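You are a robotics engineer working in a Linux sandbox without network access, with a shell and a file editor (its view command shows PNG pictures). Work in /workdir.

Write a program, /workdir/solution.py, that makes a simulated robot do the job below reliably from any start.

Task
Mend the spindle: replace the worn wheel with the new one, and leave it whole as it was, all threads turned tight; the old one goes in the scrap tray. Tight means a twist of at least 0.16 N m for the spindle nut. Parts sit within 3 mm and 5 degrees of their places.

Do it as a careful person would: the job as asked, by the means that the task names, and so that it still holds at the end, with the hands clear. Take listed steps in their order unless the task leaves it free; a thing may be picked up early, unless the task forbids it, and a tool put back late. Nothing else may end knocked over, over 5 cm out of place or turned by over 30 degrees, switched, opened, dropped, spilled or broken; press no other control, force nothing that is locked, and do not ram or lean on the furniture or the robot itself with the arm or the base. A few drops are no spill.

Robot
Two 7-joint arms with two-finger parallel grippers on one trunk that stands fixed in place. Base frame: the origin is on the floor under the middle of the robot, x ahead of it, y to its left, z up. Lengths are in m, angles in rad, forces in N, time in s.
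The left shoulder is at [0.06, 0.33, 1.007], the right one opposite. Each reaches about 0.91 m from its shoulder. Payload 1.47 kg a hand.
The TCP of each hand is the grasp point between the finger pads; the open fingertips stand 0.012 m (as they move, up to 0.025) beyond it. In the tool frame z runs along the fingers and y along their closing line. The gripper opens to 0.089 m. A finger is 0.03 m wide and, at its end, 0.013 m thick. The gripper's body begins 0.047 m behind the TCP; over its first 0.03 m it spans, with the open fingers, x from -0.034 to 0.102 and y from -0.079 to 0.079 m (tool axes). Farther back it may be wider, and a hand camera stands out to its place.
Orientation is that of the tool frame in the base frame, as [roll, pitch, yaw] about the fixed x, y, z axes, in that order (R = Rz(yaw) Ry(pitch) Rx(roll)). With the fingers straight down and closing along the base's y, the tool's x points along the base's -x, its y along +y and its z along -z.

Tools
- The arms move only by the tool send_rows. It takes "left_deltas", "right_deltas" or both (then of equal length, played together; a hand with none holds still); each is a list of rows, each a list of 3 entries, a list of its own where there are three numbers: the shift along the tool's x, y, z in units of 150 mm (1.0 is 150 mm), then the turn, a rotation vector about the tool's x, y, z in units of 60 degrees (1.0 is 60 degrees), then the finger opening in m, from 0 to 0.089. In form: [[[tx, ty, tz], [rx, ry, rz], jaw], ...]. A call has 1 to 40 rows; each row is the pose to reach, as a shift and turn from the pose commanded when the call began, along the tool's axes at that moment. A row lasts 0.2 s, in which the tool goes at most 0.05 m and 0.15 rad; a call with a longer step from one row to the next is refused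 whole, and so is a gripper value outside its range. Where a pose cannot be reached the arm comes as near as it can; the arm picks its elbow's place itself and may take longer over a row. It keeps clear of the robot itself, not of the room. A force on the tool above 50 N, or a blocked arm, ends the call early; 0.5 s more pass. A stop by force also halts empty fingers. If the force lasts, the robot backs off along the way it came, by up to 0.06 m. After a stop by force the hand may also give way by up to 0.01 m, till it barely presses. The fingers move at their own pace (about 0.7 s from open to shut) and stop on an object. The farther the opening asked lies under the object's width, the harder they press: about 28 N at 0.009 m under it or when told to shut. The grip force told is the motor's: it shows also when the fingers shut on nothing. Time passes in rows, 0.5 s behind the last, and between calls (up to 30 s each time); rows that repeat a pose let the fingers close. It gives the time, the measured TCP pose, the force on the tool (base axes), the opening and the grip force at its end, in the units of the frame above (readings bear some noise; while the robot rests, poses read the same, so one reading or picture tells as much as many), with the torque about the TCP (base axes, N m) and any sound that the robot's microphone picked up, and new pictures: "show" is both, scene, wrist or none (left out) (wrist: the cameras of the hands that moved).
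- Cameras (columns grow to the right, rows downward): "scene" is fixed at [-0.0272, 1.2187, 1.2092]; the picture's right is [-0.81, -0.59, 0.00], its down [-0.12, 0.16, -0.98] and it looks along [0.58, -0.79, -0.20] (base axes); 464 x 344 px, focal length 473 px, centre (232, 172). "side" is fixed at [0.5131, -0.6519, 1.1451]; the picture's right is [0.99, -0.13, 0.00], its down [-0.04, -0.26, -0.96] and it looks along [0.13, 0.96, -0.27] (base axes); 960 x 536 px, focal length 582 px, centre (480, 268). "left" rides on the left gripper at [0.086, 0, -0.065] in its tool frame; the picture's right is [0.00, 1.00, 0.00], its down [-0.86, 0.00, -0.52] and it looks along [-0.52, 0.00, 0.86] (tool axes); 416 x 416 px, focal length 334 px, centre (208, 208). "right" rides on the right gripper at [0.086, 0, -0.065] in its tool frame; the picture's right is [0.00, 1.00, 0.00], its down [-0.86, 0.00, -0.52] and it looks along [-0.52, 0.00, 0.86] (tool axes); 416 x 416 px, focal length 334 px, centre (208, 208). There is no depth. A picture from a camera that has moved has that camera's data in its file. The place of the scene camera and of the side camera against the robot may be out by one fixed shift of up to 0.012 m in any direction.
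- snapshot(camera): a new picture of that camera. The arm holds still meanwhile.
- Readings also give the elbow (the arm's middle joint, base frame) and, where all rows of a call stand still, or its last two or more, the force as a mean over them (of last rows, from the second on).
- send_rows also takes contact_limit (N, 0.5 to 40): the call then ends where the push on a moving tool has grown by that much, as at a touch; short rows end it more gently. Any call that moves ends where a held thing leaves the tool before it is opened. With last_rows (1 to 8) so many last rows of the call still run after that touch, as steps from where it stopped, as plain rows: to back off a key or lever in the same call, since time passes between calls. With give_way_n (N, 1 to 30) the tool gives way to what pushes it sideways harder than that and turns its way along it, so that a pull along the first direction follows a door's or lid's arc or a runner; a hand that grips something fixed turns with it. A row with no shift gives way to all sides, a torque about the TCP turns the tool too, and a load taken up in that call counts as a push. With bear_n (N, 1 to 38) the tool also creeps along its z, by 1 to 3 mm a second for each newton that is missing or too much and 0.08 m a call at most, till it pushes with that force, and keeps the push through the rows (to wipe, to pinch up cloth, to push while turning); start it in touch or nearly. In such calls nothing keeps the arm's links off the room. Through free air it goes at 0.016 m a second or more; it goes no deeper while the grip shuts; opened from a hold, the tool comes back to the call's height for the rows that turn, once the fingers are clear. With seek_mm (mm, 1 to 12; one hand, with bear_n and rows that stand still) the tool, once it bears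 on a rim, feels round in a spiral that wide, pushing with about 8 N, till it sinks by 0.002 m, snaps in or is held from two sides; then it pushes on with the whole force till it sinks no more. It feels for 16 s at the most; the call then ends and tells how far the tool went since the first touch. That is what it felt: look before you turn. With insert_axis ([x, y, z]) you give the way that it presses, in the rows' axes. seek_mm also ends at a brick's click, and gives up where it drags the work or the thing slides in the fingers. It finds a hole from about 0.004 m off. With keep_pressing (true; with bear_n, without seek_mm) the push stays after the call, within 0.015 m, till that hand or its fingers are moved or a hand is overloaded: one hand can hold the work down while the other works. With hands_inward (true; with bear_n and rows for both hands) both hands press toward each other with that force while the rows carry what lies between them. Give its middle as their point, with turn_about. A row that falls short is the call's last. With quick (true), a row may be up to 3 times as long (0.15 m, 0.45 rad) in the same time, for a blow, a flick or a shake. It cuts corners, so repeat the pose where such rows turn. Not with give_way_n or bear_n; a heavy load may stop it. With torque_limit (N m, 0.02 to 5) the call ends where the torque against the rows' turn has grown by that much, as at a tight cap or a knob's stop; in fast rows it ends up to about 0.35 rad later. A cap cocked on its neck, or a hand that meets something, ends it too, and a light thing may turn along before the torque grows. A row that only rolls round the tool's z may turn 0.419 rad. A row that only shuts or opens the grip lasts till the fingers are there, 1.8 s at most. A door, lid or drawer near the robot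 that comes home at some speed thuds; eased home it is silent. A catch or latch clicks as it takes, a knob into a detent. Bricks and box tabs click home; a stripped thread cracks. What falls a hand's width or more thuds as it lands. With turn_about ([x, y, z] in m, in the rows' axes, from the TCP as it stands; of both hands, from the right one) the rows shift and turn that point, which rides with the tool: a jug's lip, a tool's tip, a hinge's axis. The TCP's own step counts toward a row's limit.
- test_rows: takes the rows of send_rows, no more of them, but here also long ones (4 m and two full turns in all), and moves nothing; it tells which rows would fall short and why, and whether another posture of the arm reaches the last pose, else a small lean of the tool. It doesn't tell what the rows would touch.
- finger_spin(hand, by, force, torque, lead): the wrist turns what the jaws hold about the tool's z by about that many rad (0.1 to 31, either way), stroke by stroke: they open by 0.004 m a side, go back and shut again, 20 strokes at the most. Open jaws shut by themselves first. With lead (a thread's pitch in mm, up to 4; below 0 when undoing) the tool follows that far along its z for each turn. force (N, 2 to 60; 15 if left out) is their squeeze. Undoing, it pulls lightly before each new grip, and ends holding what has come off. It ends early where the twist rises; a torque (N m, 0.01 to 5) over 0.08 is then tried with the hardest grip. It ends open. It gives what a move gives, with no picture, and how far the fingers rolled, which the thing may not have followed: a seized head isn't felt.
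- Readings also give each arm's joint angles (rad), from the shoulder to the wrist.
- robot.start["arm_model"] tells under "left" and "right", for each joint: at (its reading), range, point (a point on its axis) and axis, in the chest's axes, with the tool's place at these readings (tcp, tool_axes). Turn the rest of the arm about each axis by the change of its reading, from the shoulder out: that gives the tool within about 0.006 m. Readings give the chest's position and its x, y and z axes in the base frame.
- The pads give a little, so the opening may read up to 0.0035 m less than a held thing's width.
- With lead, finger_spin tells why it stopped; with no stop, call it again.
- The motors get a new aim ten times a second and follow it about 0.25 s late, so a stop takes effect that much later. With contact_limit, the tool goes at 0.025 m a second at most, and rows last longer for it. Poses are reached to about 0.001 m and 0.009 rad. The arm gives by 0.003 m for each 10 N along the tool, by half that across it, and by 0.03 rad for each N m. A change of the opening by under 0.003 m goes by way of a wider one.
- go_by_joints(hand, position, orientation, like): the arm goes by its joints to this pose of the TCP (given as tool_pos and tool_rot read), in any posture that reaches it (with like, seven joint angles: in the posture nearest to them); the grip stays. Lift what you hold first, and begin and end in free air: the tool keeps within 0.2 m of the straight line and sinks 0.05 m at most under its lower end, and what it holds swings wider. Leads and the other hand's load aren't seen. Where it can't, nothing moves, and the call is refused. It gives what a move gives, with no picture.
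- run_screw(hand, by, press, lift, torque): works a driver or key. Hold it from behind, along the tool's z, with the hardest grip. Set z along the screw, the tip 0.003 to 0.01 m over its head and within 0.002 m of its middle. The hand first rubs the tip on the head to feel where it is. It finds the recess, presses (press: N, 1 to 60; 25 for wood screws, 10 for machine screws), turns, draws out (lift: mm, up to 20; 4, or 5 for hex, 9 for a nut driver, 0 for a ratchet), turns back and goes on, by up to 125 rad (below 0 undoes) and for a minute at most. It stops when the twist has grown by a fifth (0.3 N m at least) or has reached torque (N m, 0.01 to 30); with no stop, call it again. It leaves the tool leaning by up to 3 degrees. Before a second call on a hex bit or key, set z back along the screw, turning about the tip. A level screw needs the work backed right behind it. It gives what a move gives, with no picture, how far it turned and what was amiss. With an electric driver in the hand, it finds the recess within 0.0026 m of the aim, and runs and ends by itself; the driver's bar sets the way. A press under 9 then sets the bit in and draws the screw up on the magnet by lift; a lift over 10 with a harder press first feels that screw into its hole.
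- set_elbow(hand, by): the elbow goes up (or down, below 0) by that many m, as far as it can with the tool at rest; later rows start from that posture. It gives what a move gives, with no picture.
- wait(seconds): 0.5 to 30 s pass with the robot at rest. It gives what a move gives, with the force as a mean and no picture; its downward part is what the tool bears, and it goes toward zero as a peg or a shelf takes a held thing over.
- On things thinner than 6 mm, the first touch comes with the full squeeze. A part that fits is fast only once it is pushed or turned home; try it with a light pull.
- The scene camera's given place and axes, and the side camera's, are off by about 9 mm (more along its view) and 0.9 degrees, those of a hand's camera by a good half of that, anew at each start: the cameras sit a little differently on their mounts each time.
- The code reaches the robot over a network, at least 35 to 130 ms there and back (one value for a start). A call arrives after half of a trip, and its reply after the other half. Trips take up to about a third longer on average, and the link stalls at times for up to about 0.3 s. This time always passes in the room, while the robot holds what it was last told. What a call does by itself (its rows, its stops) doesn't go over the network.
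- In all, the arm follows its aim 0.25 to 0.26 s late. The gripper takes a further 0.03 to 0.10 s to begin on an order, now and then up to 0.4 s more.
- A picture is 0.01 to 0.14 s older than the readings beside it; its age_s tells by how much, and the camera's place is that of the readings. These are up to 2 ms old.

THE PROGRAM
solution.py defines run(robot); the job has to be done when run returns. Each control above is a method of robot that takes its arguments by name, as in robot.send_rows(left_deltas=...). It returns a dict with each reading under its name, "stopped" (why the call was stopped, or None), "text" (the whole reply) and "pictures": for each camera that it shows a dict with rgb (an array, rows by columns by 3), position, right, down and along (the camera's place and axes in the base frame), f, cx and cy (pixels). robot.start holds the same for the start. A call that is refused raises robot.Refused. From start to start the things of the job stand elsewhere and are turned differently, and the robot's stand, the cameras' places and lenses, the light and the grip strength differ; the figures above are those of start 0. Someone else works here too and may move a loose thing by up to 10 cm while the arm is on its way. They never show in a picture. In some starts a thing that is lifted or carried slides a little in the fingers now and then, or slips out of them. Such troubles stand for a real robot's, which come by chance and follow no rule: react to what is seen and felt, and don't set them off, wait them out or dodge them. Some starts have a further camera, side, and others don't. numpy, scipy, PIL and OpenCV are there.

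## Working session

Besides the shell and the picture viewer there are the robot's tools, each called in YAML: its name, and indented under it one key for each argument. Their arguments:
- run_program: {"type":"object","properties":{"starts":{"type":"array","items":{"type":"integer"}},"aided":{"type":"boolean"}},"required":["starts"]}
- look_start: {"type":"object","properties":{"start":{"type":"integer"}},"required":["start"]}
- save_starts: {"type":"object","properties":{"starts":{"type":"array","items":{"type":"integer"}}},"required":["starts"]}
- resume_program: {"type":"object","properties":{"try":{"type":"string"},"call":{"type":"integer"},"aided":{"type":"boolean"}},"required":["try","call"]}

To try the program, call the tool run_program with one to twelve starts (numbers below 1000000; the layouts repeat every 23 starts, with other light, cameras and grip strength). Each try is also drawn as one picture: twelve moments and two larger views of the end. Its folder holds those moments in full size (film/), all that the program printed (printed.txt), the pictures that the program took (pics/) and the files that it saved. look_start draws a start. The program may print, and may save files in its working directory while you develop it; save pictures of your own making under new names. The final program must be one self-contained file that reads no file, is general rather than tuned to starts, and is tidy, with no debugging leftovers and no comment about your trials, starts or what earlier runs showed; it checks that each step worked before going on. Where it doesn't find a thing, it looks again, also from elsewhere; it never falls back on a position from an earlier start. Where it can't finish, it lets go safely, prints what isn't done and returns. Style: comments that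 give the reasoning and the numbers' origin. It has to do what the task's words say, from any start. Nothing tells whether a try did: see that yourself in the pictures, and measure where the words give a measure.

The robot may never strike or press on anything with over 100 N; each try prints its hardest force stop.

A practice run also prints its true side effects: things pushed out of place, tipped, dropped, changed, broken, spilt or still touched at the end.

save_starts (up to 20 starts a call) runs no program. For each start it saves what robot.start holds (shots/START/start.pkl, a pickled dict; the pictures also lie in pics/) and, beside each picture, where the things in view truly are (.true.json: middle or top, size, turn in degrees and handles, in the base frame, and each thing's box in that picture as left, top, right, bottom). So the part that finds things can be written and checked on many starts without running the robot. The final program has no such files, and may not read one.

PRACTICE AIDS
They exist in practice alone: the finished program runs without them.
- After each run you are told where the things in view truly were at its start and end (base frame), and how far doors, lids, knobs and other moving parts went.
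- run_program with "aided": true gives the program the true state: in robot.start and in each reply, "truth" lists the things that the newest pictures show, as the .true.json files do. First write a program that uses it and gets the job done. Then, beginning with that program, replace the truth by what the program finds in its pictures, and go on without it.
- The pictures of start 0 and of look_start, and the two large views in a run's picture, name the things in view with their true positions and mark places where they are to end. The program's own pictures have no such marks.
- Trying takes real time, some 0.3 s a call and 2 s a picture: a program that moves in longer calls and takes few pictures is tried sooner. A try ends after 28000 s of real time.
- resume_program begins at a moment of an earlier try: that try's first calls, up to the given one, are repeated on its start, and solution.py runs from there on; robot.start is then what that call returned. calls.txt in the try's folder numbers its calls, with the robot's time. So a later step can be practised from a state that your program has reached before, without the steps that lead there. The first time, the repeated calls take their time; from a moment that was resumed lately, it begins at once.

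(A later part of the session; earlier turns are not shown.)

```bash
cd /workdir && ls && wc -l src/*.py && cat src/a_head.py src/b_things.py
```

```text
dev
pics
runs
shots
solution.py
src
src_v1
start0
v
  124 src/a_head.py
  174 src/b_things.py
  351 src/c_vision.py
  110 src/d_arm.py
  761 src/e_job.py
 1520 total
"""Replace the worn wheel on the spindle by the new one.

The arm nearer to the spindle does the whole job.  It first looks at the dust
hood from all round, which gives both the spindle's place and the true seat of
its own camera, and maps the bench.  Hood, nut and clamp flange then go to free
spots on the bench and the worn wheel into the scrap tray; the new wheel,
flange, nut and hood go on in the reverse order.  Every part is found anew just
before it is gripped, measured in the fingers before it is put anywhere, and
looked at again once it is let go, so a part that was moved, has slid or has
fallen is simply taken up again from where it is.

Lengths are in m and angles in rad.  A frame is a 4 x 4 matrix in the base
frame unless said otherwise; a body is the corner points of a convex solid.
"""
import functools
import itertools
import math
from collections import namedtuple

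import cv2
import numpy as np
from scipy.spatial import ConvexHull
from scipy.spatial.transform import Rotation

inv = np.linalg.inv
RANDOM = np.random.default_rng(0)


class Trouble(Exception):
    """A step did not work; it may be tried again."""


class BadGrip(Trouble):
    """The part has to be set down and gripped anew."""


class GiveUp(Exception):
    """The job cannot be finished."""


# ---------------------------------------------------------------- frames and bodies

def pose(place=(0, 0, 0), turn=(0, 0, 0)):
    """A frame from a place and a rotation vector, or a stack of frames from stacks of them."""
    axes = Rotation.from_rotvec(turn).as_matrix()
    frame = np.zeros(np.broadcast_shapes(np.shape(place), np.shape(turn))[:-1] + (4, 4))
    frame[..., :3, :3], frame[..., :3, 3], frame[..., 3, 3] = axes, place, 1
    return frame


def upright(place, yaw):
    return pose(place, (0, 0, yaw))


def at(frame, points):
    return np.asarray(points) @ frame[:3, :3].T + frame[:3, 3]


def placed(frame, bodies):
    return [at(frame, body) for body in bodies]


def raised(frame, by):
    return pose((0, 0, by)) @ frame


def way_between(start, goal):
    """The shift and the rotation vector, in the start's axes, that lead to the goal."""
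    way = inv(start) @ goal
    return way[:3, 3], Rotation.from_matrix(way[:3, :3]).as_rotvec()


def heading(frame):
    return np.arctan2(frame[..., 1, 0], frame[..., 0, 0])


def tilt(frame):
    return math.acos(np.clip(frame[2, 2], -1, 1))


def angle_between(one, other):
    return np.arccos(np.clip(((one[..., :3, :3] * other[..., :3, :3]).sum((-2, -1)) - 1) / 2, -1, 1))


def wrap(angle):
    return (angle + math.pi) % math.tau - math.pi


def apart(one, other):
    """Level distance between the origins of two frames."""
    return math.hypot(*(one[:2, 3] - other[:2, 3]))


def ring(radius, z, x=0.0, y=0.0):
    angle = np.linspace(0, math.tau, 32, endpoint=False)
    return np.c_[x + radius * np.cos(angle), y + radius * np.sin(angle), np.full(32, z)]


def drum(radius, low, high, x=0.0, y=0.0):
    return np.vstack([ring(radius, low, x, y), ring(radius, high, x, y)])


def box(xs, ys, zs, corner=0.0):
    """A box, its upright edges rounded with the radius corner."""
    arc = ring(corner, 0.0)[:, :2] if corner else np.zeros((1, 2))
    plan = np.vstack([arc + (x, y) for x in (xs[0] + corner, xs[1] - corner)
                      for y in (ys[0] + corner, ys[1] - corner)])
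    return np.vstack([np.c_[plan, np.full(len(plan), z)] for z in zs])


def skin(bodies, count=300):
    """Points spread evenly over the outside of these bodies, their normals, and which body each lies on."""
    hulls = [ConvexHull(body) for body in bodies]
    corners = np.vstack([hull.points[hull.simplices] for hull in hulls])
    normals = np.vstack([hull.equations[:, :3] for hull in hulls])
    owners = np.concatenate([np.full(hull.nsimplex, k) for k, hull in enumerate(hulls)])
    area = np.cumsum(np.linalg.norm(np.cross(corners[:, 1] - corners[:, 0], corners[:, 2] - corners[:, 0]), axis=1))
    pick = np.searchsorted(area, (np.arange(count) + 0.5) * area[-1] / count)
    points = np.einsum('nk,nkj->nj', RANDOM.dirichlet((1, 1, 1), count), corners[pick])
    beyond = np.c_[points + 0.001 * normals[pick], np.ones(count)]
    outside = np.all([(beyond @ hull.equations.T).max(1) > 0 for hull in hulls], 0)
    return points[outside], normals[pick][outside], owners[pick][outside]


# ---------------------------------------------------------------- the hand
# Sizes are from the robot's description and from pictures of one hand by the other.

OPEN = 0.089
PAD = 0.015             # half the width of a finger
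WRIST = 0.055           # radius of the wrist joint's housing
WIDE = 0.030            # the fingers come down this much wider than a part,
SPARE = 0.012           # and open by this much to let it go
CAMERA = pose((0.086, 0, -0.065)) @ pose(turn=(0, -math.asin(0.5166), 0)) @ pose(turn=(0, 0, math.pi / 2))
CAMERA_CORNER = np.array([0.107, 0.0, -0.055])
HAND_BODY = [((-0.035, 0.035), (-0.080, 0.080), (-0.165, -0.047)),      # housing and outer links
             ((0.035, 0.107), (-0.016, 0.016), (-0.125, -0.055)),       # camera on its stalk
             ((-0.056, -0.035), (-0.020, 0.020), (-0.118, -0.078)),     # box on the back
             ((-0.038, 0.038), (-0.038, 0.038), (-0.290, -0.165))]      # wrist


def fingertip(width):
    """How far the tips stand beyond the TCP: each finger swings on a 55 mm link, from 12 mm when open to 25 mm."""
    return math.sqrt(0.055 ** 2 - (0.0355 - (0.0886 - width) / 2) ** 2) - 0.030


def finger_spans(opening, tip):
    """Both fingers as boxes in the tool frame: 13 mm thick for the last 40 mm, 30 mm at the knuckle."""
    return [((-PAD, PAD), sorted((side * opening / 2, side * (opening / 2 + thick))), zs)
            for side in (-1, 1) for thick, zs in ((0.013, (tip - 0.04, tip)), (0.030, (-0.047, tip - 0.04)))]


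@functools.lru_cache(maxsize=None)
def hand_points(width, spare):
    """Points under 1 cm apart all through the hand, its fingers open by spare more than width and as long as when shut."""
    points = []
    for spans in HAND_BODY + finger_spans(width + spare, fingertip(width)):
        axes = [np.linspace(low, high, 2 + int((high - low) / 0.01)) for low, high in spans]
        points.append(np.stack(np.meshgrid(*axes), -1).reshape(-1, 3))
    x, y, z = np.vstack(points).T
    # The full width is that of the 18 mm thin outer links; from them the body tapers to the housing's 106 mm.
    half = 0.080 - 0.4 * np.maximum(0, -0.072 - z) - np.maximum(0, np.abs(x) - 0.009)
    return np.c_[x, np.sign(y) * np.minimum(np.abs(y), np.maximum(half, 0.053 + (z > -0.047))), z]


def hand_down(yaw, lean=0.0):
    """Fingers down, the camera on the side yaw; lean swings the wrist away from that side."""
    return upright((0, 0, 0), yaw) @ pose(turn=(0, -lean, 0)) @ np.diag([1.0, -1.0, -1.0, 1.0])


def grip_round(width, tips, lean):
    """The tool's pose on an upright round piece.  A leaning pad holds with its lower corner, which is kept at height tips."""
    corner = np.interp(lean, (0, math.pi / 4, math.pi / 2), (-PAD, -0.001, 0.009))
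    return pose((corner, 0, tips)) @ hand_down(0, lean) @ pose((PAD, 0, -fingertip(width)))


# ---------------------------------------------------------------- the things of the job
# Sizes are the parts' own, measured with the hand camera and the fingers.

# An outline that shows in a picture: the bodies' silhouette, where the channel (see View)
# drops from inside to outside, but for what the cover hides.  It shows while the cosine
# between the thing's z and the way to the camera lies in the range seen.
Contour = namedtuple('Contour', 'bodies channel cover seen', defaults=[(), (-1.0, 1.0)])
ABOVE, BELOW = (0.25, 1.0), (-1.0, -0.25)

# The spindle's frame lies on the shaft's axis at bench level, x toward the column.
SHAFT_TIP = 0.155
BASE_PLATE = box((-0.060, 0.075), (-0.075, 0.075), (0.0, 0.008), 0.002)
MOTOR = box((-0.037, 0.037), (-0.037, 0.037), (0.008, 0.070))
COLUMN = box((0.045, 0.061), (-0.050, 0.050), (0.008, 0.151), 0.002)
SANDING_DRUM = drum(0.025, 0.070, 0.103)
SPACER = drum(0.012, 0.103, 0.115)
SHAFT = drum(0.005, 0.115, SHAFT_TIP)
SPINDLE = [BASE_PLATE, MOTOR, COLUMN, SANDING_DRUM, SPACER, SHAFT]
SPINDLE_COLOURS = ['black', 'grey', 'grey', 'brown', 'grey', 'grey']


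# A way to hold a part: the tool's pose in the part's frame, the width between
# the fingers, how much it is disliked, and whether the part can be fitted with it.
Grip = namedtuple('Grip', 'tool width cost firm', defaults=[True])
ROLLS = [np.eye(4), pose(turn=(0, 0, math.pi))]
SPINS = pose(turn=np.radians(np.arange(-176, 181, 4))[:, None] * (0, 0, 1))


class Thing:
    """A loose thing, made of (colour, body) pieces.  Its origin is the middle of the foot of its round piece.

    Likes are the turns that leave it as it was.  Pitches lists the ways it can lie, the proper one
    first, each with the angles about its y (in degrees) at which it may be let go to lie so.
    """

    def __init__(self, name, pieces, contours, seat=None, grips=(), likes=np.eye(4)[None], pitches=((0,),), yaws=(0.0,)):
        self.name, self.contours, self.grips, self.likes = name, contours, grips, likes
        self.colours, self.bodies = zip(*pieces)
        self.seat = seat        # its place, in the spindle's frame
        self.yaws = yaws        # the headings that look different
        self.skin = skin(self.bodies)
        self.corners = np.vstack(self.bodies)
        self.centre = (self.corners.min(0) + self.corners.max(0)) / 2
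        self.radius = np.linalg.norm(self.corners - self.centre, axis=1).max()
        self.rests = [[self.lying(pose(turn=(0, math.radians(pitch), 0))) for pitch in way] for way in pitches]
        self.rest = self.rests[0][0]
        self.height = at(self.rest, self.corners)[:, 2].max()

    def lying(self, frame):
        """This frame shifted so that the thing touches the ground, with its centre over the origin."""
        frame = pose(-at(frame, self.centre)) @ frame
        return raised(frame, -at(frame, self.corners)[:, 2].min())


def over_end(height):
    return pose((0, 0, height), (math.pi, 0, 0))


def round_grips(width, tips, end=np.eye(4), cost=0.0):
    """Grips across a round piece from one end, with the wrist toward the part's -x and the camera on either side."""
    return [Grip(end @ grip_round(width, tips, lean) @ roll, width, cost + lean + 0.3 * k)
            for lean in np.radians(np.arange(0, 91, 5)) for k, roll in enumerate(ROLLS)]


def faces(radius, bore, low, high):
    """The rims of a part's two like faces and of its bore, whose dark begins under a 1.5 mm chamfer."""
    return [contour for z, inward, seen in ((high, -1, ABOVE), (low, 1, BELOW))
            for contour in (Contour([ring(radius, z + 0.0003 * inward)], 'rgb', seen=seen),
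                            Contour([ring(bore, z + 0.0015 * inward)], 'dark', seen=seen))]


def washer(name, colour, radius, height, contours, seat):
    """A flat part with like faces.  It is gripped down to 2 mm over its foot; by its upper half where it leans on something."""
    return Thing(name, [(colour, drum(radius, 0.0, height))], contours, pose((0, 0, seat)),
                 round_grips(2 * radius, 0.002) + round_grips(2 * radius, height / 2, cost=1.5),
                 np.vstack([SPINS, over_end(height) @ SPINS]), ((0, 30),))


def wheel(name, colour, channel):
    # The bristles thin out in their last 1.5 mm and are 2 mm lower than the hub on either side.
    contours = [Contour([drum(0.0275, 0.002, 0.014)], channel)] + faces(0.016, 0.0053, 0.0, 0.016)
    return washer(name, colour, 0.029, 0.016, contours, 0.115)


WORN_WHEEL = wheel('worn wheel', 'brown', 'rgb')
NEW_WHEEL = wheel('new wheel', 'yellow', 'yellow')
FLANGE = washer('clamp flange', 'grey', 0.019, 0.010, faces(0.0188, 0.0053, 0.0, 0.010), 0.131)

# The nut is a black knob on a brass boss.  Set down 10 degrees short of upright, or of its side, it drops the rest.
KNOB, BOSS = drum(0.016, 0.006, 0.0195), drum(0.010, 0.0, 0.006)
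NUT = Thing('spindle nut', [('black', KNOB), ('yellow', BOSS)],
            [Contour([KNOB], 'rgb', seen=(0.0, 1.0)), Contour([KNOB], 'rgb', [BOSS], (-1.0, 0.0)),
             Contour([BOSS], 'yellow', [KNOB], (-0.1, 0.6)), Contour([BOSS], 'yellow', seen=(-1.0, -0.1)),
             Contour([ring(0.0059, 0.0188)], 'dark', seen=(0.5, 1.0)), Contour([ring(0.004, 0.001)], 'dark', seen=(-1.0, -0.5))],
            pose((0, 0, 0.142)), round_grips(0.032, 0.005) + round_grips(0.032, 0.002, over_end(0.020)),
            SPINS, ((0, 10), (90, 100), (180,)))
PITCH = 0.00125
NUT_LOOSE = 0.007       # the nut drops onto its thread this far over its seat

# The hood lies on its pins and its front edge, and drops back onto them from up to 35 degrees.
# Tumbled, it stands on its back and its hose port, or on the port alone.
HOOD_PORT = drum(0.014, 0.0, 0.0243)
HOOD_PLATE = np.vstack([drum(0.036, -0.0047, -0.0003, -0.036), box((0.0, 0.014), (-0.036, 0.036), (-0.0047, -0.0003))])
HOOD_BLOCK = box((0.009, 0.025), (-0.050, 0.050), (-0.0205, -0.0003), 0.002)
HOOD_PINS = [drum(0.003, -0.0295, -0.0205, 0.017, y) for y in (-0.039, 0.039)]
# Pressed home, it swings in the fingers unless they shut on the port well across the line of its pins.
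PORT_GRIPS = [Grip(upright((0, 0, 0), yaw) @ grip_round(0.028, 0.003, lean), 0.028, 4 * max(0.0, 1 - abs(yaw)) + lean)
              for yaw in np.radians(np.arange(-165, 181, 15)) for lean in np.radians(np.arange(0, 51, 5))]
# To be turned over it is held across its plate, where both the block and the front edge clear the hand.
PLATE_GRIPS = [Grip(pose((-0.033, 0, -0.0025)) @ hand_down(0, lean) @ roll, 0.072, 4.0, False)
               for lean in np.radians(np.arange(0, 181, 5)) for roll in ROLLS]
HOOD = Thing('dust hood', [('yellow', HOOD_PLATE), ('yellow', HOOD_BLOCK), ('black', HOOD_PORT)] + [('grey', pin) for pin in HOOD_PINS],
             [Contour([HOOD_PLATE, HOOD_BLOCK], 'yellow', [HOOD_PORT]), Contour([HOOD_PORT], 'dark', seen=(0.0, 1.0))],
             pose((0.036, 0, 0.1715)), PORT_GRIPS + PLATE_GRIPS,
             pitches=((-16, 0, 15), (114,), (180,)), yaws=np.arange(24) * math.tau / 24)

TRAY_FLOOR = 0.004
TRAY_HULL = box((-0.065, 0.065), (-0.065, 0.065), (0.0, 0.030), 0.010)
TRAY_WALLS = [at(upright((0, 0, 0), k * math.pi / 2), box((0.060, 0.065), (-0.065, 0.065), (0.0, 0.030)))
              for k in range(4)]
TRAY = Thing('scrap tray', [('red', TRAY_HULL)], [Contour([TRAY_HULL], 'red')], yaws=np.arange(8) * math.pi / 16)
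```

```bash
cd /workdir && cat src/c_vision.py
```

```text
# ---------------------------------------------------------------- seeing

# Maps of the room from above have 3 mm cells and cover all that either arm reaches.
CELL = 0.003
CORNER = np.array([0.0, -1.0])
GRID = CORNER + CELL * np.stack(np.meshgrid(np.arange(400), np.arange(667), indexing='ij'), -1)

EDGE_NOISE = 2.0        # px; more than a single edge's error, as neighbours err alike
FITS = 0.6              # the share of a thing's contours that must lie on edges


# A picture made ready for finding one thing.  For each piece of the thing, evidence is 1 where
# a pixel speaks for it, -1 where against it, and 0 where it tells nothing.
Sight = namedtuple('Sight', 'view hidden evidence', defaults=[None])


def paint(shape, polygons):
    mask = np.zeros(shape, np.uint8)
    for polygon in polygons:
        hull = cv2.convexHull(np.clip(polygon, -1e4, 1e4).astype(np.float32))
        cv2.fillConvexPoly(mask, np.round(hull * 16).astype(np.int32), 1, shift=4)
    return mask


def disc(radius):
    return cv2.getStructuringElement(cv2.MORPH_ELLIPSE, (2 * round(radius) + 1,) * 2)


def grown(mask, radius):
    return cv2.dilate(mask.astype(np.uint8), disc(radius)) > 0


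def footprint(bodies):
    """The map's cells that lie under these bodies."""
    return paint(GRID.shape[:2], [((body[:, :2] - CORNER) / CELL)[:, ::-1] for body in bodies]) > 0


def distance_from(mask):
    return CELL * cv2.distanceTransform(np.uint8(~mask), cv2.DIST_L2, 5)


def cells(points):
    index = np.round((points[..., :2] - CORNER) / CELL).astype(int)
    return tuple(np.moveaxis(np.clip(index, 0, np.array(GRID.shape[:2]) - 1), -1, 0))


def sample(image, pixels):
    return cv2.remap(image, pixels.astype(np.float32), None, cv2.INTER_LINEAR, borderMode=cv2.BORDER_REPLICATE)


class View:
    """One picture and where it was taken from."""

    def __init__(self, picture, tool=None, mount=None, width=OPEN):
        self.rgb = np.asarray(picture['rgb'], np.float32)
        self.shape = self.rgb.shape[:2]
        self.focal = picture['f']
        self.centre = np.array([picture['cx'], picture['cy']]) - 0.5
        self.tool, self.width = tool, width
        self.camera = self.stated(picture) if tool is None else tool @ mount
        red, green, blue = np.moveaxis(self.rgb, 2, 0)
        self.channels = {'rgb': self.rgb, 'dark': -self.rgb.max(2), 'red': red - green,
                         'yellow': (red + green) / 2 - blue}
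        self.colour = self.classify()
        # The least step that counts as an edge: four times the grain, and more where bright surfaces are mottled.
        self.edge_step = 4 + 0.06 * cv2.GaussianBlur(self.rgb.max(2), (0, 0), 3)

    @staticmethod
    def stated(picture):
        axes = np.array([picture['right'], picture['down'], picture['along']]).T
        return pose(picture['position'], Rotation.from_matrix(axes).as_rotvec())

    def classify(self):
        """Where the picture has each colour.  Ratios are used, since light and colour cast differ."""
        red, green, blue = np.moveaxis(cv2.GaussianBlur(self.rgb, (0, 0), 0.8) + 4, 2, 0)
        bright = np.maximum(np.maximum(red, green), blue)
        bench = (green * green > 1.13 * red * blue) & (green > red) & (green > 0.95 * blue)
        yellow = np.minimum(red, green) - blue > 0.25 * bright
        level = np.median(bright[bench]) if bench.any() else bright.mean()
        bench &= bright > 0.45 * level
        scarlet = (green < 0.55 * red) & ~yellow
        return {'bench': bench,
                'yellow': yellow,
                'red': scarlet,
                'blue': (blue > 1.25 * green) & (blue > 1.5 * red),
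                'brown': (green > 0.5 * red) & (green < 0.85 * red) & (bright < 1.2 * level),
                'black': (bright < 0.7 * level) & ~bench & ~scarlet,
                'grey': (np.minimum(green, blue) > 0.6 * bright) & ~bench & ~yellow}

    def project(self, points, camera=None):
        camera = self.camera if camera is None else camera
        seen = (points - camera[:3, 3]) @ camera[:3, :3]
        return self.centre + self.focal * seen[..., :2] / np.maximum(seen[..., 2:], 0.005)

    def cast(self, pixels, z):
        """The points at height z that show at these pixels."""
        rays = np.concatenate([(pixels - self.centre) / self.focal, np.ones(pixels.shape[:-1] + (1,))], -1) @ self.camera[:3, :3].T
        return self.camera[:3, 3] + rays * ((z - self.camera[2, 3]) / np.minimum(rays[..., 2], -0.01))[..., None]

    def mask(self, bodies, grow=0):
        return grown(paint(self.shape, [self.project(body) for body in bodies]), grow)

    def hidden(self, bodies=()):
        """What the fingers and these bodies hide, with 3 px to spare."""
        fingers = [box(*spans) for spans in finger_spans(self.width, fingertip(self.width))]
        return self.mask(placed(self.tool, fingers) + list(bodies), 3)

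    def lookup(self, mask, points):
        """The mask's value where these points show; nothing outside the picture."""
        column, row = np.moveaxis(np.round(self.project(points)).astype(int), -1, 0)
        inside = (row >= 0) & (row < self.shape[0]) & (column >= 0) & (column < self.shape[1])
        return inside * mask[np.where(inside, row, 0), np.where(inside, column, 0)]

    def plan(self, mask, z):
        """The mask laid onto the map at height z."""
        return self.lookup(mask, np.dstack([GRID, np.full(GRID.shape[:2], z)]))


def trace(view, contour, frame, hidden):
    """Points every 3 px along what shows of a contour (in the thing's frame), and their outward normals in the picture."""
    bodies = placed(frame, contour.bodies)
    points, normals = [np.zeros((0, 3))], [np.zeros((0, 2))]
    for body, corners in zip(contour.bodies, map(view.project, bodies)):
        hull = cv2.convexHull(corners.astype(np.float32), returnPoints=False)[:, 0]
        first, second = hull, np.roll(hull, -1)
        side = corners[second] - corners[first]
        length = np.maximum(np.linalg.norm(side, axis=1), 1e-6)
        ends = np.cumsum(length)
        along = np.arange(0, min(ends[-1], 4000), min(3, ends[-1] / 16))
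        k = np.searchsorted(ends, along)
        share = 1 - (ends[k] - along) / length[k]
        points.append(body[first[k]] + share[:, None] * (body[second[k]] - body[first[k]]))
        normals.append(side[k][:, ::-1] * (1, -1) / length[k, None])
    points, normals = np.vstack(points), np.vstack(normals)
    shown = ~hidden & ~view.mask(placed(frame, contour.cover), 3)
    shown[:4] = shown[-4:] = shown[:, :4] = shown[:, -4:] = False
    keep = view.lookup(shown, at(frame, points))
    beyond = view.project(at(frame, points)) + 2.5 * normals
    keep &= sample(view.mask(bodies).astype(np.float32), beyond[None])[0] < 0.5
    return points[keep], normals[keep]


def edge_strength(image, pixels, normals):
    drop = sample(image, pixels - normals) - sample(image, pixels + normals)
    return drop if drop.ndim == 2 else np.abs(drop).max(2)


def find_edges(view, channel, pixels, normals, reach):
    """The strongest edge within reach px of each pixel along its normal, nearer ones preferred."""
    image = view.channels[channel]
    offsets = np.arange(-reach - 0.5, reach + 0.51, 0.5)
    across = normals[:, None]
    line = pixels[:, None] + offsets[None, :, None] * across
    strength = sum(edge_strength(image, line + side * across[..., ::-1] * (1, -1), across) for side in (-1, 0, 1)) / 3
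    best = 1 + np.argmax((strength * (1 - 0.4 * (offsets / (reach + 1)) ** 2))[:, 1:-1], 1)
    before, peak, after = (strength[np.arange(len(best)), best + k] for k in (-1, 0, 1))
    offset = offsets[best] + 0.5 * np.clip((before - after) / np.minimum(2 * (before - 2 * peak + after), -1e-6), -1, 1)
    return pixels + offset[:, None] * normals, peak > sample(view.edge_step, pixels[None])[0]


def best_shift(view, traces, frame, reach):
    """The shift in the picture, up to reach px, that puts the most contour onto edges."""
    steps = np.arange(-reach, reach + 0.1, 1.5)
    shifts = np.stack(np.meshgrid(steps, steps), -1).reshape(1, -1, 2)
    score = np.zeros(shifts.shape[1])
    for contour, points, normals in traces:
        pixels = view.project(at(frame, points))[:, None] + shifts
        strength = edge_strength(view.channels[contour.channel], pixels, 1.5 * normals[:, None])
        score += np.clip(strength / sample(view.edge_step, pixels), 0, 3).sum(0) / math.sqrt(len(points))
    return shifts[0, score.argmax()]


def match(view, contours, frame, hidden, reach, search=0):
    """Contour points, their normals, the edges found for them, and how many points were tried."""
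    way = at(inv(frame), view.camera[:3, 3])
    traces = [(contour, *trace(view, contour, frame, hidden)) for contour in contours
              if contour.seen[0] < way[2] / np.linalg.norm(way) <= contour.seen[1]]
    traces = [entry for entry in traces if len(entry[1])]
    shift = best_shift(view, traces, frame, search) if search and traces else 0
    rows = [np.zeros((0, 7))]
    for contour, points, normals in traces:
        found, good = find_edges(view, contour.channel, view.project(at(frame, points)) + shift, normals, reach)
        rows.append(np.c_[points, normals, found][good])
    rows = np.vstack(rows)
    return rows[:, :3], rows[:, 3:5], rows[:, 5:], sum(len(entry[1]) for entry in traces)


def solve(misfit, guess, spread, scale):
    """Gauss-Newton steps; misfits far over scale px count little, and spread holds each unknown near zero."""
    stiffness = np.asarray(spread, float) ** -2
    for step in range(5):
        errors = misfit(guess)
        slopes = np.stack([(misfit(guess + 1e-6 * unit) - errors) / 1e-6 for unit in np.eye(len(guess))], 1)
        weights = (1 / (1 + (errors / scale) ** 2) if step else np.ones(len(errors))) / EDGE_NOISE ** 2
        guess = guess - np.linalg.solve(slopes.T @ (weights[:, None] * slopes) + np.diag(stiffness),
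                                        slopes.T @ (weights * errors) + stiffness * guess)
    return guess


def fit(sights, thing, start, spread, search=10, axes=np.eye(4)):
    """The frame near start that lays a thing's contours onto the pictures' edges, and the share that then lies on one."""
    pivot = pose(start[:3, 3]) @ pose(-axes[:3, 3]) @ axes
    local = inv(pivot) @ start
    change = np.zeros(6)

    def frame(x):
        return pivot @ pose(x[:3], x[3:]) @ local

    for reach in (5, 3, 2, 2):
        matches = [match(view, thing.contours, frame(change), hidden, reach, search) for view, hidden, _ in sights]
        if sum(len(entry[0]) for entry in matches) < 12:
            return start, 0.0

        def misfit(x):
            moved = frame(x)
            return np.concatenate([((sight.view.project(at(moved, points)) - found) * normals).sum(1)
                                   for sight, (points, normals, found, _) in zip(sights, matches)])

        change, search = solve(misfit, change, spread, reach / 3), 0
    # A contour may be off by a pixel, and by the 0.3 mm that the models leave out of the parts' shapes.
    allowed = 1 + 0.0003 * sights[0].view.focal / np.linalg.norm((start - sights[0].view.camera)[:3, 3])
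    return frame(change), np.sum(np.abs(misfit(change)) < allowed) / sum(entry[3] for entry in matches)


def votes(sights, thing, frames):
    """For each of these frames the thing's area that the pictures show in its colours, and that in others."""
    points, normals, owners = thing.skin
    ayes = noes = 0
    for view, _, evidence in sights:
        seen = (inv(view.camera) @ frames).astype(np.float32)
        x, y, z = np.moveaxis(seen[:, :3, :3] @ points.T.astype(np.float32) + seen[:, :3, 3:], 1, 0)
        way = -np.einsum('nij,ni->nj', seen[:, :3, :3], seen[:, :3, 3])
        area = np.maximum(0, way / np.linalg.norm(way, axis=1, keepdims=True) @ normals.T)
        column, row = (np.clip(middle + 0.5 + view.focal * along / np.maximum(z, 0.005), 0, size - 1).astype(int)
                       for middle, along, size in zip(view.centre, (x, y), view.shape[::-1]))
        vote = evidence[owners, row, column]
        ayes, noes = ayes + (area * (vote > 0)).sum(1), noes + (area * (vote < 0)).sum(1)
    # On average a body shows a quarter of its surface.
    return np.array([ayes, noes]) * 4 / len(points) / len(sights)


def looks_right(sights, thing, frame):
    """Some of the thing shows in its colours, and far less in others, as bores, shadows and glints do."""
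    ayes, noes = votes(sights, thing, frame[None])[:, 0]
    return ayes > 0.05 and noes < 0.4 * ayes


def candidates(view, thing, mask, ground, allowed):
    """Frames, best first, at which a patch of the mask has the thing's size and shape on a surface at height ground."""
    patches = view.plan(mask, ground + 0.75 * thing.height).astype(np.float32)
    half = round(thing.radius / CELL) + 6
    scores = []
    for yaw in thing.yaws:
        bodies = placed(upright((0, 0, 0), yaw) @ thing.rest, thing.bodies)
        inside = paint((2 * half + 1,) * 2, [body[:, 1::-1] / CELL + half for body in bodies])
        around = cv2.dilate(inside, disc(5)) - cv2.dilate(inside, disc(1))
        scores.append(cv2.filter2D(patches, -1, inside / inside.sum() - around / around.sum()))
    score = np.max(scores, 0) * allowed
    for _ in range(3):
        cell = np.unravel_index(score.argmax(), score.shape)
        if score[cell] < 0.35:
            return
        yaw = thing.yaws[np.argmax([layer[cell] for layer in scores])]
        yield upright((*GRID[cell], ground), yaw) @ thing.rest
        score[np.linalg.norm(GRID - GRID[cell], axis=2) < thing.radius] = 0


def tumbled_candidates(sights, thing, level):
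    """Frames, best first, at which a thing that may lie any way up explains the most pixels of its colours."""
    def rate(frames):
        ayes, noes = votes(sights, thing, frames @ pose(-thing.centre))
        return ayes - noes

    def distinct(frames, count):
        """The best ones that differ by more than a third of the thing's size or by 30 degrees."""
        frames = frames[np.argsort(-rate(frames))]
        kept = []
        while len(frames) and len(kept) < count:
            kept.append(frames[0])
            turn = angle_between(frames, frames[0]) if thing is HOOD else np.arccos(np.clip(frames[:, :3, 2] @ frames[0, :3, 2], -1, 1))
            frames = frames[(np.linalg.norm((frames - frames[0])[:, :3, 3], axis=1) > 0.7 * thing.radius) | (turn > 0.5)]
        return np.array(kept)

    # Random guesses under the pixels in question, most of them near the bench, some as high as the spindle.
    places = [np.zeros((0, 3))]
    for view, _, evidence in sights:
        pixels = np.argwhere(cv2.erode(np.uint8(evidence[:2].max(0) > 0), disc(1)))[:, ::-1]
        if len(pixels):
            heights = RANDOM.random(4000) * RANDOM.choice([thing.radius + 0.01] * 4 + [0.19], 4000)
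            places.append(view.cast(RANDOM.choice(pixels, 4000), level + heights))
    places = np.vstack(places)
    if not len(places):
        return []
    best = distinct(pose(places, Rotation.from_quat(RANDOM.normal(size=(len(places), 4))).as_rotvec()), 30)
    # Each of the best is then jogged at random by ever less, and kept where that helps.
    for scale in np.geomspace(0.4, 0.05, 14):
        jogs = RANDOM.normal(size=(2, 30, 3)) * scale * (np.arange(30) > 0)[:, None]
        tries = best[:, None] @ pose(0.5 * thing.radius * jogs[0], jogs[1])
        best = tries[np.arange(len(best)), rate(tries.reshape(-1, 4, 4)).reshape(len(best), -1).argmax(1)]
    return distinct(best, 6) @ pose(-thing.centre)


def sight_hood(views):
    """Points, best first, that at least two pictures show as yellow with the motor's blue 0.135 m beneath."""
    room = np.mgrid[0.3:1.0:0.012, -0.9:0.9:0.012, 0.6:1.2:0.012].reshape(3, -1).T
    score, votes = np.zeros(len(room)), np.zeros(len(room))
    for view in views:
        # Blurred by what the cameras' stated places may be off, some 6 px.
        yellow, blue = (cv2.GaussianBlur(view.colour[name].astype(np.float32), (0, 0), 6) for name in ('yellow', 'blue'))
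        hood = view.lookup(yellow, room)
        score += np.sqrt(hood * view.lookup(blue, room - (0, 0, 0.135)))
        votes += hood > 0.05
    score *= votes >= 2
    for _ in range(3):
        best = score.argmax()
        if score[best] > 0.1:
            yield room[best]
        score[np.linalg.norm(room - room[best], axis=1) < 0.15] = 0


def calibrate(views, spindle):
    """The spindle's frame and the camera's seat on the hand that fit all these views of the hood at once."""
    hood = placed(HOOD.seat, HOOD.bodies)
    contours = [Contour(placed(HOOD.seat, c.bodies), c.channel, placed(HOOD.seat, c.cover)) for c in HOOD.contours]
    contours.append(Contour([BASE_PLATE], 'dark', hood + SPINDLE[1:] + placed(WORN_WHEEL.seat, WORN_WHEEL.bodies)))
    # The spindle stands level; the camera is off by several mm and about half a degree.
    spread = (0.03, 0.03, 0.03, 1e-4, 1e-4, 0.2) + (0.008,) * 3 + (0.012,) * 3
    change = np.zeros(12)

    def frames(x):
        return spindle @ pose(x[:3], x[3:6]), CAMERA @ pose(x[6:9], x[9:])

    for reach, search in ((8, 50), (6, 20), (4, 0), (3, 0), (3, 0)):
        frame, mount = frames(change)
        matches = []
        for view in views:
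            view.camera = view.tool @ mount
            matches.append(match(view, contours[:2] if search else contours, frame, view.hidden(), reach, search))

        def misfit(x):
            frame, mount = frames(x)
            return np.concatenate([((view.project(at(frame, points), view.tool @ mount) - found) * normals).sum(1)
                                   for view, (points, normals, found, _) in zip(views, matches)])

        change = solve(misfit, change, spread, reach / 2)
    frame, mount = frames(change)
    for view in views:
        view.camera = view.tool @ mount
    return frame, mount, np.sum(np.abs(misfit(change)) < 2) / max(1, sum(entry[3] for entry in matches))
```

```bash
cd /workdir && cat src/d_arm.py dev/dbg.py dev/build.sh dev/lg.sh
```

```text
# ---------------------------------------------------------------- moving

class Arm:
    """One arm.  Its readings are no better than its aim (0.6 mm), so it goes by the aim and sets it anew after a stop."""

    def __init__(self, robot, hand):
        self.robot, self.hand, self.reply = robot, hand, robot.start
        self.aim = self.felt()
        self.jaw = OPEN
        self.mount = CAMERA
        model = robot.start['arm_model'][hand]
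        shoulder, elbow, wrist = np.array(model['point'])[[1, 3, 5]]
        self.shoulder = robot.start['chest position'] + shoulder @ np.array(robot.start['chest axes'])
        self.span = np.linalg.norm(elbow - shoulder) + np.linalg.norm(wrist - elbow)
        offset = np.array(model['tool_axes']) @ (wrist - model['tcp'])
        self.wrist_back, self.wrist_aside = -offset[2], math.hypot(*offset[:2])
        self.sense = np.sign(model['axis'][0][2])       # the arms count their upright joints opposite ways

    def bearing(self, point):
        return np.arctan2(point[..., 1] - self.shoulder[1], point[..., 0] - self.shoulder[0])

    def wrist(self, tools):
        """Where the wrist joint is with the tool at these poses: off the tool's axis, toward the shoulder."""
        axis = tools[..., :3, 2]
        point = tools[..., :3, 3] - self.wrist_back * axis
        aside = np.cross(axis, np.cross(self.shoulder - point, axis))
        return point + self.wrist_aside * aside / np.linalg.norm(aside, axis=-1, keepdims=True)

    def stretch_left(self, tools):
        return self.span - np.linalg.norm(self.wrist(tools) - self.shoulder, axis=-1)

    def slack(self, tools):
        """How much farther the arm could stretch at these poses.  The last joint ends 0.09 short of half a turn."""
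        return self.stretch_left(tools) - (np.abs(wrap(heading(tools) - self.bearing(tools[..., :3, 3]))) > 2.7)

    def drawn_in(self, tool, by):
        """The pose shifted level toward the shoulder."""
        bearing = self.bearing(tool[:3, 3])
        return pose((-by * math.cos(bearing), -by * math.sin(bearing), 0)) @ tool

    def bends(self, goal):
        """Poses to pass on the way to the goal: two, drawn in, where the straight way leads out of reach."""
        shift, turn = way_between(self.aim, goal)
        shares = np.linspace(0, 1, 11)[1:-1, None]
        path = self.aim @ pose(shares * shift, shares * turn)
        short = 0.004 - self.stretch_left(path).min()
        return [self.drawn_in(tool, short + 0.03) for tool in path[[0, -1]]] if short > 0 else []

    def elbow_up(self, tool):
        """Joint angles near the posture that has the tool at this pose with the elbow on top."""
        bearing = self.bearing(tool[:3, 3])
        return [self.sense * bearing, 0.3, 0.0, 1.6, 0.0, 0.9, self.sense * wrap(bearing - heading(tool))]

    def reading(self, name):
        return self.reply[f'{self.hand}_{name}']

    def felt(self):
        return pose(self.reading('tool_pos'), Rotation.from_euler('xyz', self.reading('tool_rot')).as_rotvec())

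    def says(self, words):
        return words in self.reply['text']

    def move(self, goal=None, jaw=None, step=0.035, rest=0, **options):
        """Straight to the goal; tells whether the call was stopped."""
        goal = self.aim if goal is None else goal
        self.jaw = self.jaw if jaw is None else min(jaw, OPEN)
        shift, turn = way_between(self.aim, goal)
        count = min(40 - rest, max(1, math.ceil(np.linalg.norm(shift) / step), math.ceil(np.linalg.norm(turn) / 0.12)))
        rows = [[(shift * k / count / 0.15).tolist(), (turn * k / count / (math.pi / 3)).tolist(), self.jaw]
                for k in range(1, count + 1)]
        self.reply = self.robot.send_rows(**{f'{self.hand}_deltas': rows + rows[-1:] * rest}, **options)
        stopped = bool(self.reply['stopped'])
        self.aim = self.felt() if stopped or 'bear_n' in options or self.says('out of reach') else goal
        return stopped

    def touch(self, goal):
        """Slowly toward the goal till something is felt; 3 N is three times the force reading's noise."""
        return self.move(goal, step=0.005, contact_limit=3)

    def bear(self, force, **options):
        """Press straight down."""
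        self.move(rest=2, bear_n=force, insert_axis=(-self.aim[2, :3]).tolist(), **options)

    def settle(self, goal, like=None):
        """By the joints to the goal, which makes the aim exact again.  Only in free air."""
        try:
            self.reply = self.robot.go_by_joints(
                hand=self.hand, position=goal[:3, 3].tolist(),
                orientation=Rotation.from_matrix(goal[:3, :3]).as_euler('xyz').tolist(),
                like=[float(angle) for angle in (self.reading('joint angles') if like is None else like)])
            self.aim = self.felt() if self.reply['stopped'] else goal
        except self.robot.Refused:
            self.move(goal)

    def spin(self, turns, torque):
        self.reply = self.robot.finger_spin(hand=self.hand, by=turns * math.tau, torque=torque,
                                            lead=math.copysign(1000 * PITCH, turns))
        self.aim = self.felt()

    def look(self):
        """A picture taken at rest.  Aim, reading and the picture's own data err apart, so their mean is used."""
        self.reply = self.robot.wait(seconds=0.5)
        picture = self.robot.snapshot(camera=self.hand)['pictures'][self.hand]
        frames = np.array([self.aim, self.felt(), View.stated(picture) @ inv(CAMERA)])
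        if np.linalg.norm(frames[0, :3, 3] - frames[1, :3, 3]) > 0.004:
            frames = frames[1:]
        tool = pose(frames[:, :3, 3].mean(0), Rotation.from_matrix(frames[:, :3, :3]).mean().as_rotvec())
        return View(picture, tool, self.mount, self.reading('width'))




# ======== development hooks
import pickle as _pk, functools as _ft, traceback as _tb, time as _time
np.set_printoptions(precision=1, suppress=True, linewidth=170)
_L = {'truth': {}, 'views': [], 'job': None, 'n': 0, 'fits': [], 'calls': []}
class _Proxy:
    def __init__(s, r): s.r = r; s.start = r.start; s.Refused = r.Refused; s.note(r.start)
    def note(s, rep):
        for t in rep.get('truth', []) or []: _L['truth'][t['name']] = dict(t, n=_L['n'])
    def __getattr__(s, k):
        def call(**kw):
            _L['n'] += 1
            try: rep = getattr(s.r, k)(**kw)
            except s.Refused as e:
                _log('   REFUSED', k, e); raise
            s.note(rep)
            _L['calls'].append((_L['n'], k, {a: b for a, b in kw.items() if 'deltas' not in a}, {a: b for a, b in rep.items() if a not in ('pictures', 'text')}, rep['text'] if k == 'finger_spin' else ''))
            ex = [x for x in rep['text'].split('\n') if not x.startswith(('left_', 'right_', 'clock', 'chest', 'left joints allow', 'right joints allow'))]
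            ex = [x[:170].replace("the force on the tool changed by as much as was asked; the commanded pose now lies on the row's line, as far along as the tool got", 'touch') for x in ex if x.strip()]
            if ex and k != 'snapshot':
                h = _L['job'].arm.hand if _L['job'].arm else 'left'
                _log('   #%d' % _L['n'], k, {a: b for a, b in kw.items() if a in ('bear_n', 'seek_mm', 'by')}, rep.get(h + '_tool_pos'), rep.get(h + '_width'), rep.get(h + '_force'), ex)
            return rep
        return call
_f = None
def _log(*a):
    print(*a, file=_f, flush=True)
def _err(name, frame):
    t = _L['truth'].get({'scrap tray': 'scrap'}.get(name, name))
    if not t: return 'tilt %.0f' % math.degrees(tilt(frame))
    if name == 'scrap tray': return 'err %s' % ((frame[:3, 3] + (0, 0, 0.004) - t['top']) * 1000)
    c = {'dust hood': (-0.023, 0, -0.0025), 'spindle nut': (0, 0, 0.01), 'clamp flange': (0, 0, 0.005)}.get(name, (0, 0, 0.008))
    return 'err %s true %s tilt %s/%.1f age %d' % ((at(frame, c) - t['centre']) * 1000, t['centre'], t.get('tilt'), math.degrees(tilt(frame)), _L['n'] - t['n'])
def _wrap(cls, name, after=None, before=False):
    fn = getattr(cls, name)
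    @_ft.wraps(fn)
    def w(self, *a, **k):
        ar = [getattr(x, 'name', x) for x in a if isinstance(x, (Thing, str))]
        if before: _log('#%d' % _L['n'], name, ar)
        out = fn(self, *a, **k)
        if after: after(self, a, out)
        return out
    setattr(cls, name, w)
for _n in ('bring', 'take_up', 'search', 'put_on_bench', 'put_in_tray', 'put_on_shaft', 'put_on_column', 'tighten', 'withdraw', 'draw_out'): _wrap(Job, _n, before=True)
def _shares():
    s = [round(float(x[-1]), 2) for x in _L['fits'][_L.get('k', 0):]]; _L['k'] = len(_L['fits']); return s
_wrap(Job, 'spot', lambda s, a, o: _log('  #%d spot' % _L['n'], a[1].name, o, _shares(), _err(a[1].name, s.frames[a[1]]) if o else _err(a[1].name, np.eye(4))))
_wrap(Job, 'on_spindle', lambda s, a, o: _log('  #%d on_spindle' % _L['n'], a[0].name, o, _shares(), ('off seat %s ' % ((s.frames[a[0]] - s.seat(a[0]))[:3, 3] * 1000) + _err(a[0].name, s.frames[a[0]])) if o else _err(a[0].name, s.seat(a[0]))))
_wrap(Job, 'measure_hold', lambda s, a, o: _log('  #%d hold' % _L['n'], s.held.name, o, _shares(), s.in_hand[:3, 3] * 1000, 'rot', np.degrees(Rotation.from_matrix(s.in_hand[:3, :3] @ np.diag([1, -1, -1])).as_rotvec()), _err(s.held.name, a[0].tool @ s.in_hand)))
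def _tl(s, t): return 'yaw %.0f lean %.0f%s' % (math.degrees(wrap(heading(t) - heading(s.spindle))), 180 - math.degrees(tilt(t)), ' camdown' if t[2, 0] < -0.05 else '')
_wrap(Job, 'plan_grip', lambda s, a, o: _log('  grip', o and (_tl(s, o[1] @ o[0].tool), 'w', o[0].width, 'cost %.1f' % o[0].cost)))
_wrap(Job, 'lower', lambda s, a, o: _log('  lowered at tilt %.0f' % math.degrees(tilt(a[0])), _tl(s, a[0] @ inv(s.in_hand))))
def _rec(s, a, o):
    if a[3] is TUMBLED or (a[3] is ON_GROUND and a[2][0] is _L.get('prev')):
        _log('  #%d recognise' % _L['n'], a[1].name, o, len(a[0]), _shares(), (at(inv(s.spindle), s.centre(a[1])) * 1000, _err(a[1].name, s.frames[a[1]]), s.site(a[1])) if o else _err(a[1].name, np.eye(4)))
_wrap(Job, 'recognise', _rec)
_la0 = Job.look_at
def _la(s, t): _L['prev'] = s.frames[t]; return _la0(s, t)
Job.look_at = _la
_wrap(Job, 'is_bare', lambda s, a, o: _log('  bare', o, at(inv(s.spindle), a[2][:3, 3]) * 1000))
_wrap(Job, 'gap', lambda s, a, o: _log('  gap %.1f' % (o * 1000)))
_wrap(Job, 'find_spindle', lambda s, a, o: _log('first', _shares(), s.spindle[:3, 3] * 1000, '%.1f' % math.degrees(heading(s.spindle))))
def _sv(s, a, o):
    d = inv(CAMERA) @ s.arm.mount
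    _log('spindle', s.spindle[:3, 3] * 1000, '%.2f' % math.degrees(heading(s.spindle)), 'cal', d[:3, 3] * 1000, Rotation.from_matrix(d[:3, :3]).as_rotvec() * 1000)
    im = np.dstack([np.clip((s.heights() - s.level) * 1200, 0, 255), s.bench * 120, (s.heights() > s.level + 1e-4) * 160]).astype(np.uint8)
    cv2.imwrite('map.png', im[::-1, ::-1, ::-1])
_wrap(Job, 'survey', _sv)
_fit0 = fit
def fit(sights, thing, start, spread, search=10, axes=np.eye(4)):
    o = _fit0(sights, thing, start, spread, search, axes)
    for q in sights[:1]: _L['fits'].append((q.view.n, thing.name, start, spread, np.packbits(q.hidden), search, o[0], o[1]))
    return o
_lr0 = looks_right
def looks_right(sights, thing, frame):
    o = _lr0(sights, thing, frame)
    if not o: _log('     colours wrong', thing.name, '%.2f %.2f' % tuple(votes(sights, thing, frame[None])[:, 0]))
    return o
_cal0 = calibrate
def calibrate(v, s):
    o = _cal0(v, s); _log('calibration share %.2f' % o[2]); _L['cal'] = (len(v), s, o); return o
_look0 = Arm.look
def _look(self):
    v = _look0(self); v.n = len(_L['views'])
    _L['views'].append(dict(rgb=v.rgb.astype(np.uint8), f=v.focal, cx=v.centre[0] + .5, cy=v.centre[1] + .5, tool=v.tool, width=v.width, call=_L['n'], aim=self.aim,
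                            truth={k: t for k, t in _L['truth'].items() if t['n'] == _L['n']}))
    return v
Arm.look = _look
_init0 = Job.__init__
def _init(self, r): _init0(self, r); _L['job'] = self
Job.__init__ = _init
_print0 = print
def print(*a, **k):
    _print0(*a, **k)
    if 'file' not in k: _print0('>>>', '#%d' % _L['n'], *a, file=_f, flush=True)
_run0 = run
def run(robot):
    global _f
    _f = open('log.txt', 'w'); t = _time.process_time()
    try: _run0(_Proxy(robot))
    except Exception:
        print(_tb.format_exc()[-900:])
    j = _L['job']
    _log('calls', _L['n'], 'cpu %.0f' % (_time.process_time() - t))
    _pk.dump(dict(calls=_L['calls'], views=_L['views'], fits=_L['fits'], cal=_L.get('cal'), spindle=j.spindle, mount=j.arm.mount if j.arm else None), open('data.pkl', 'wb'))
cd /workdir
cat src/a_head.py src/b_things.py src/c_vision.py src/d_arm.py src/e_job.py > dev/m.py
if [ "$1" = final ]; then cp dev/m.py solution.py; else cat dev/m.py dev/dbg.py > solution.py; fi
python3 -c "import ast;ast.parse(open('/workdir/solution.py').read())" && wc -l solution.py
# usage: lg.sh RUN pattern before after
grep -B${3:-4} -A${4:-6} -- "$2" /workdir/runs/$1/log.txt | sed -e 's/stopped in row \([0-9]*\) ([a-z]* hand)/row\1/; s/send_rows {}//; s/ age 0//; s/  */ /g' | cut -c1-${5:-170}
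```

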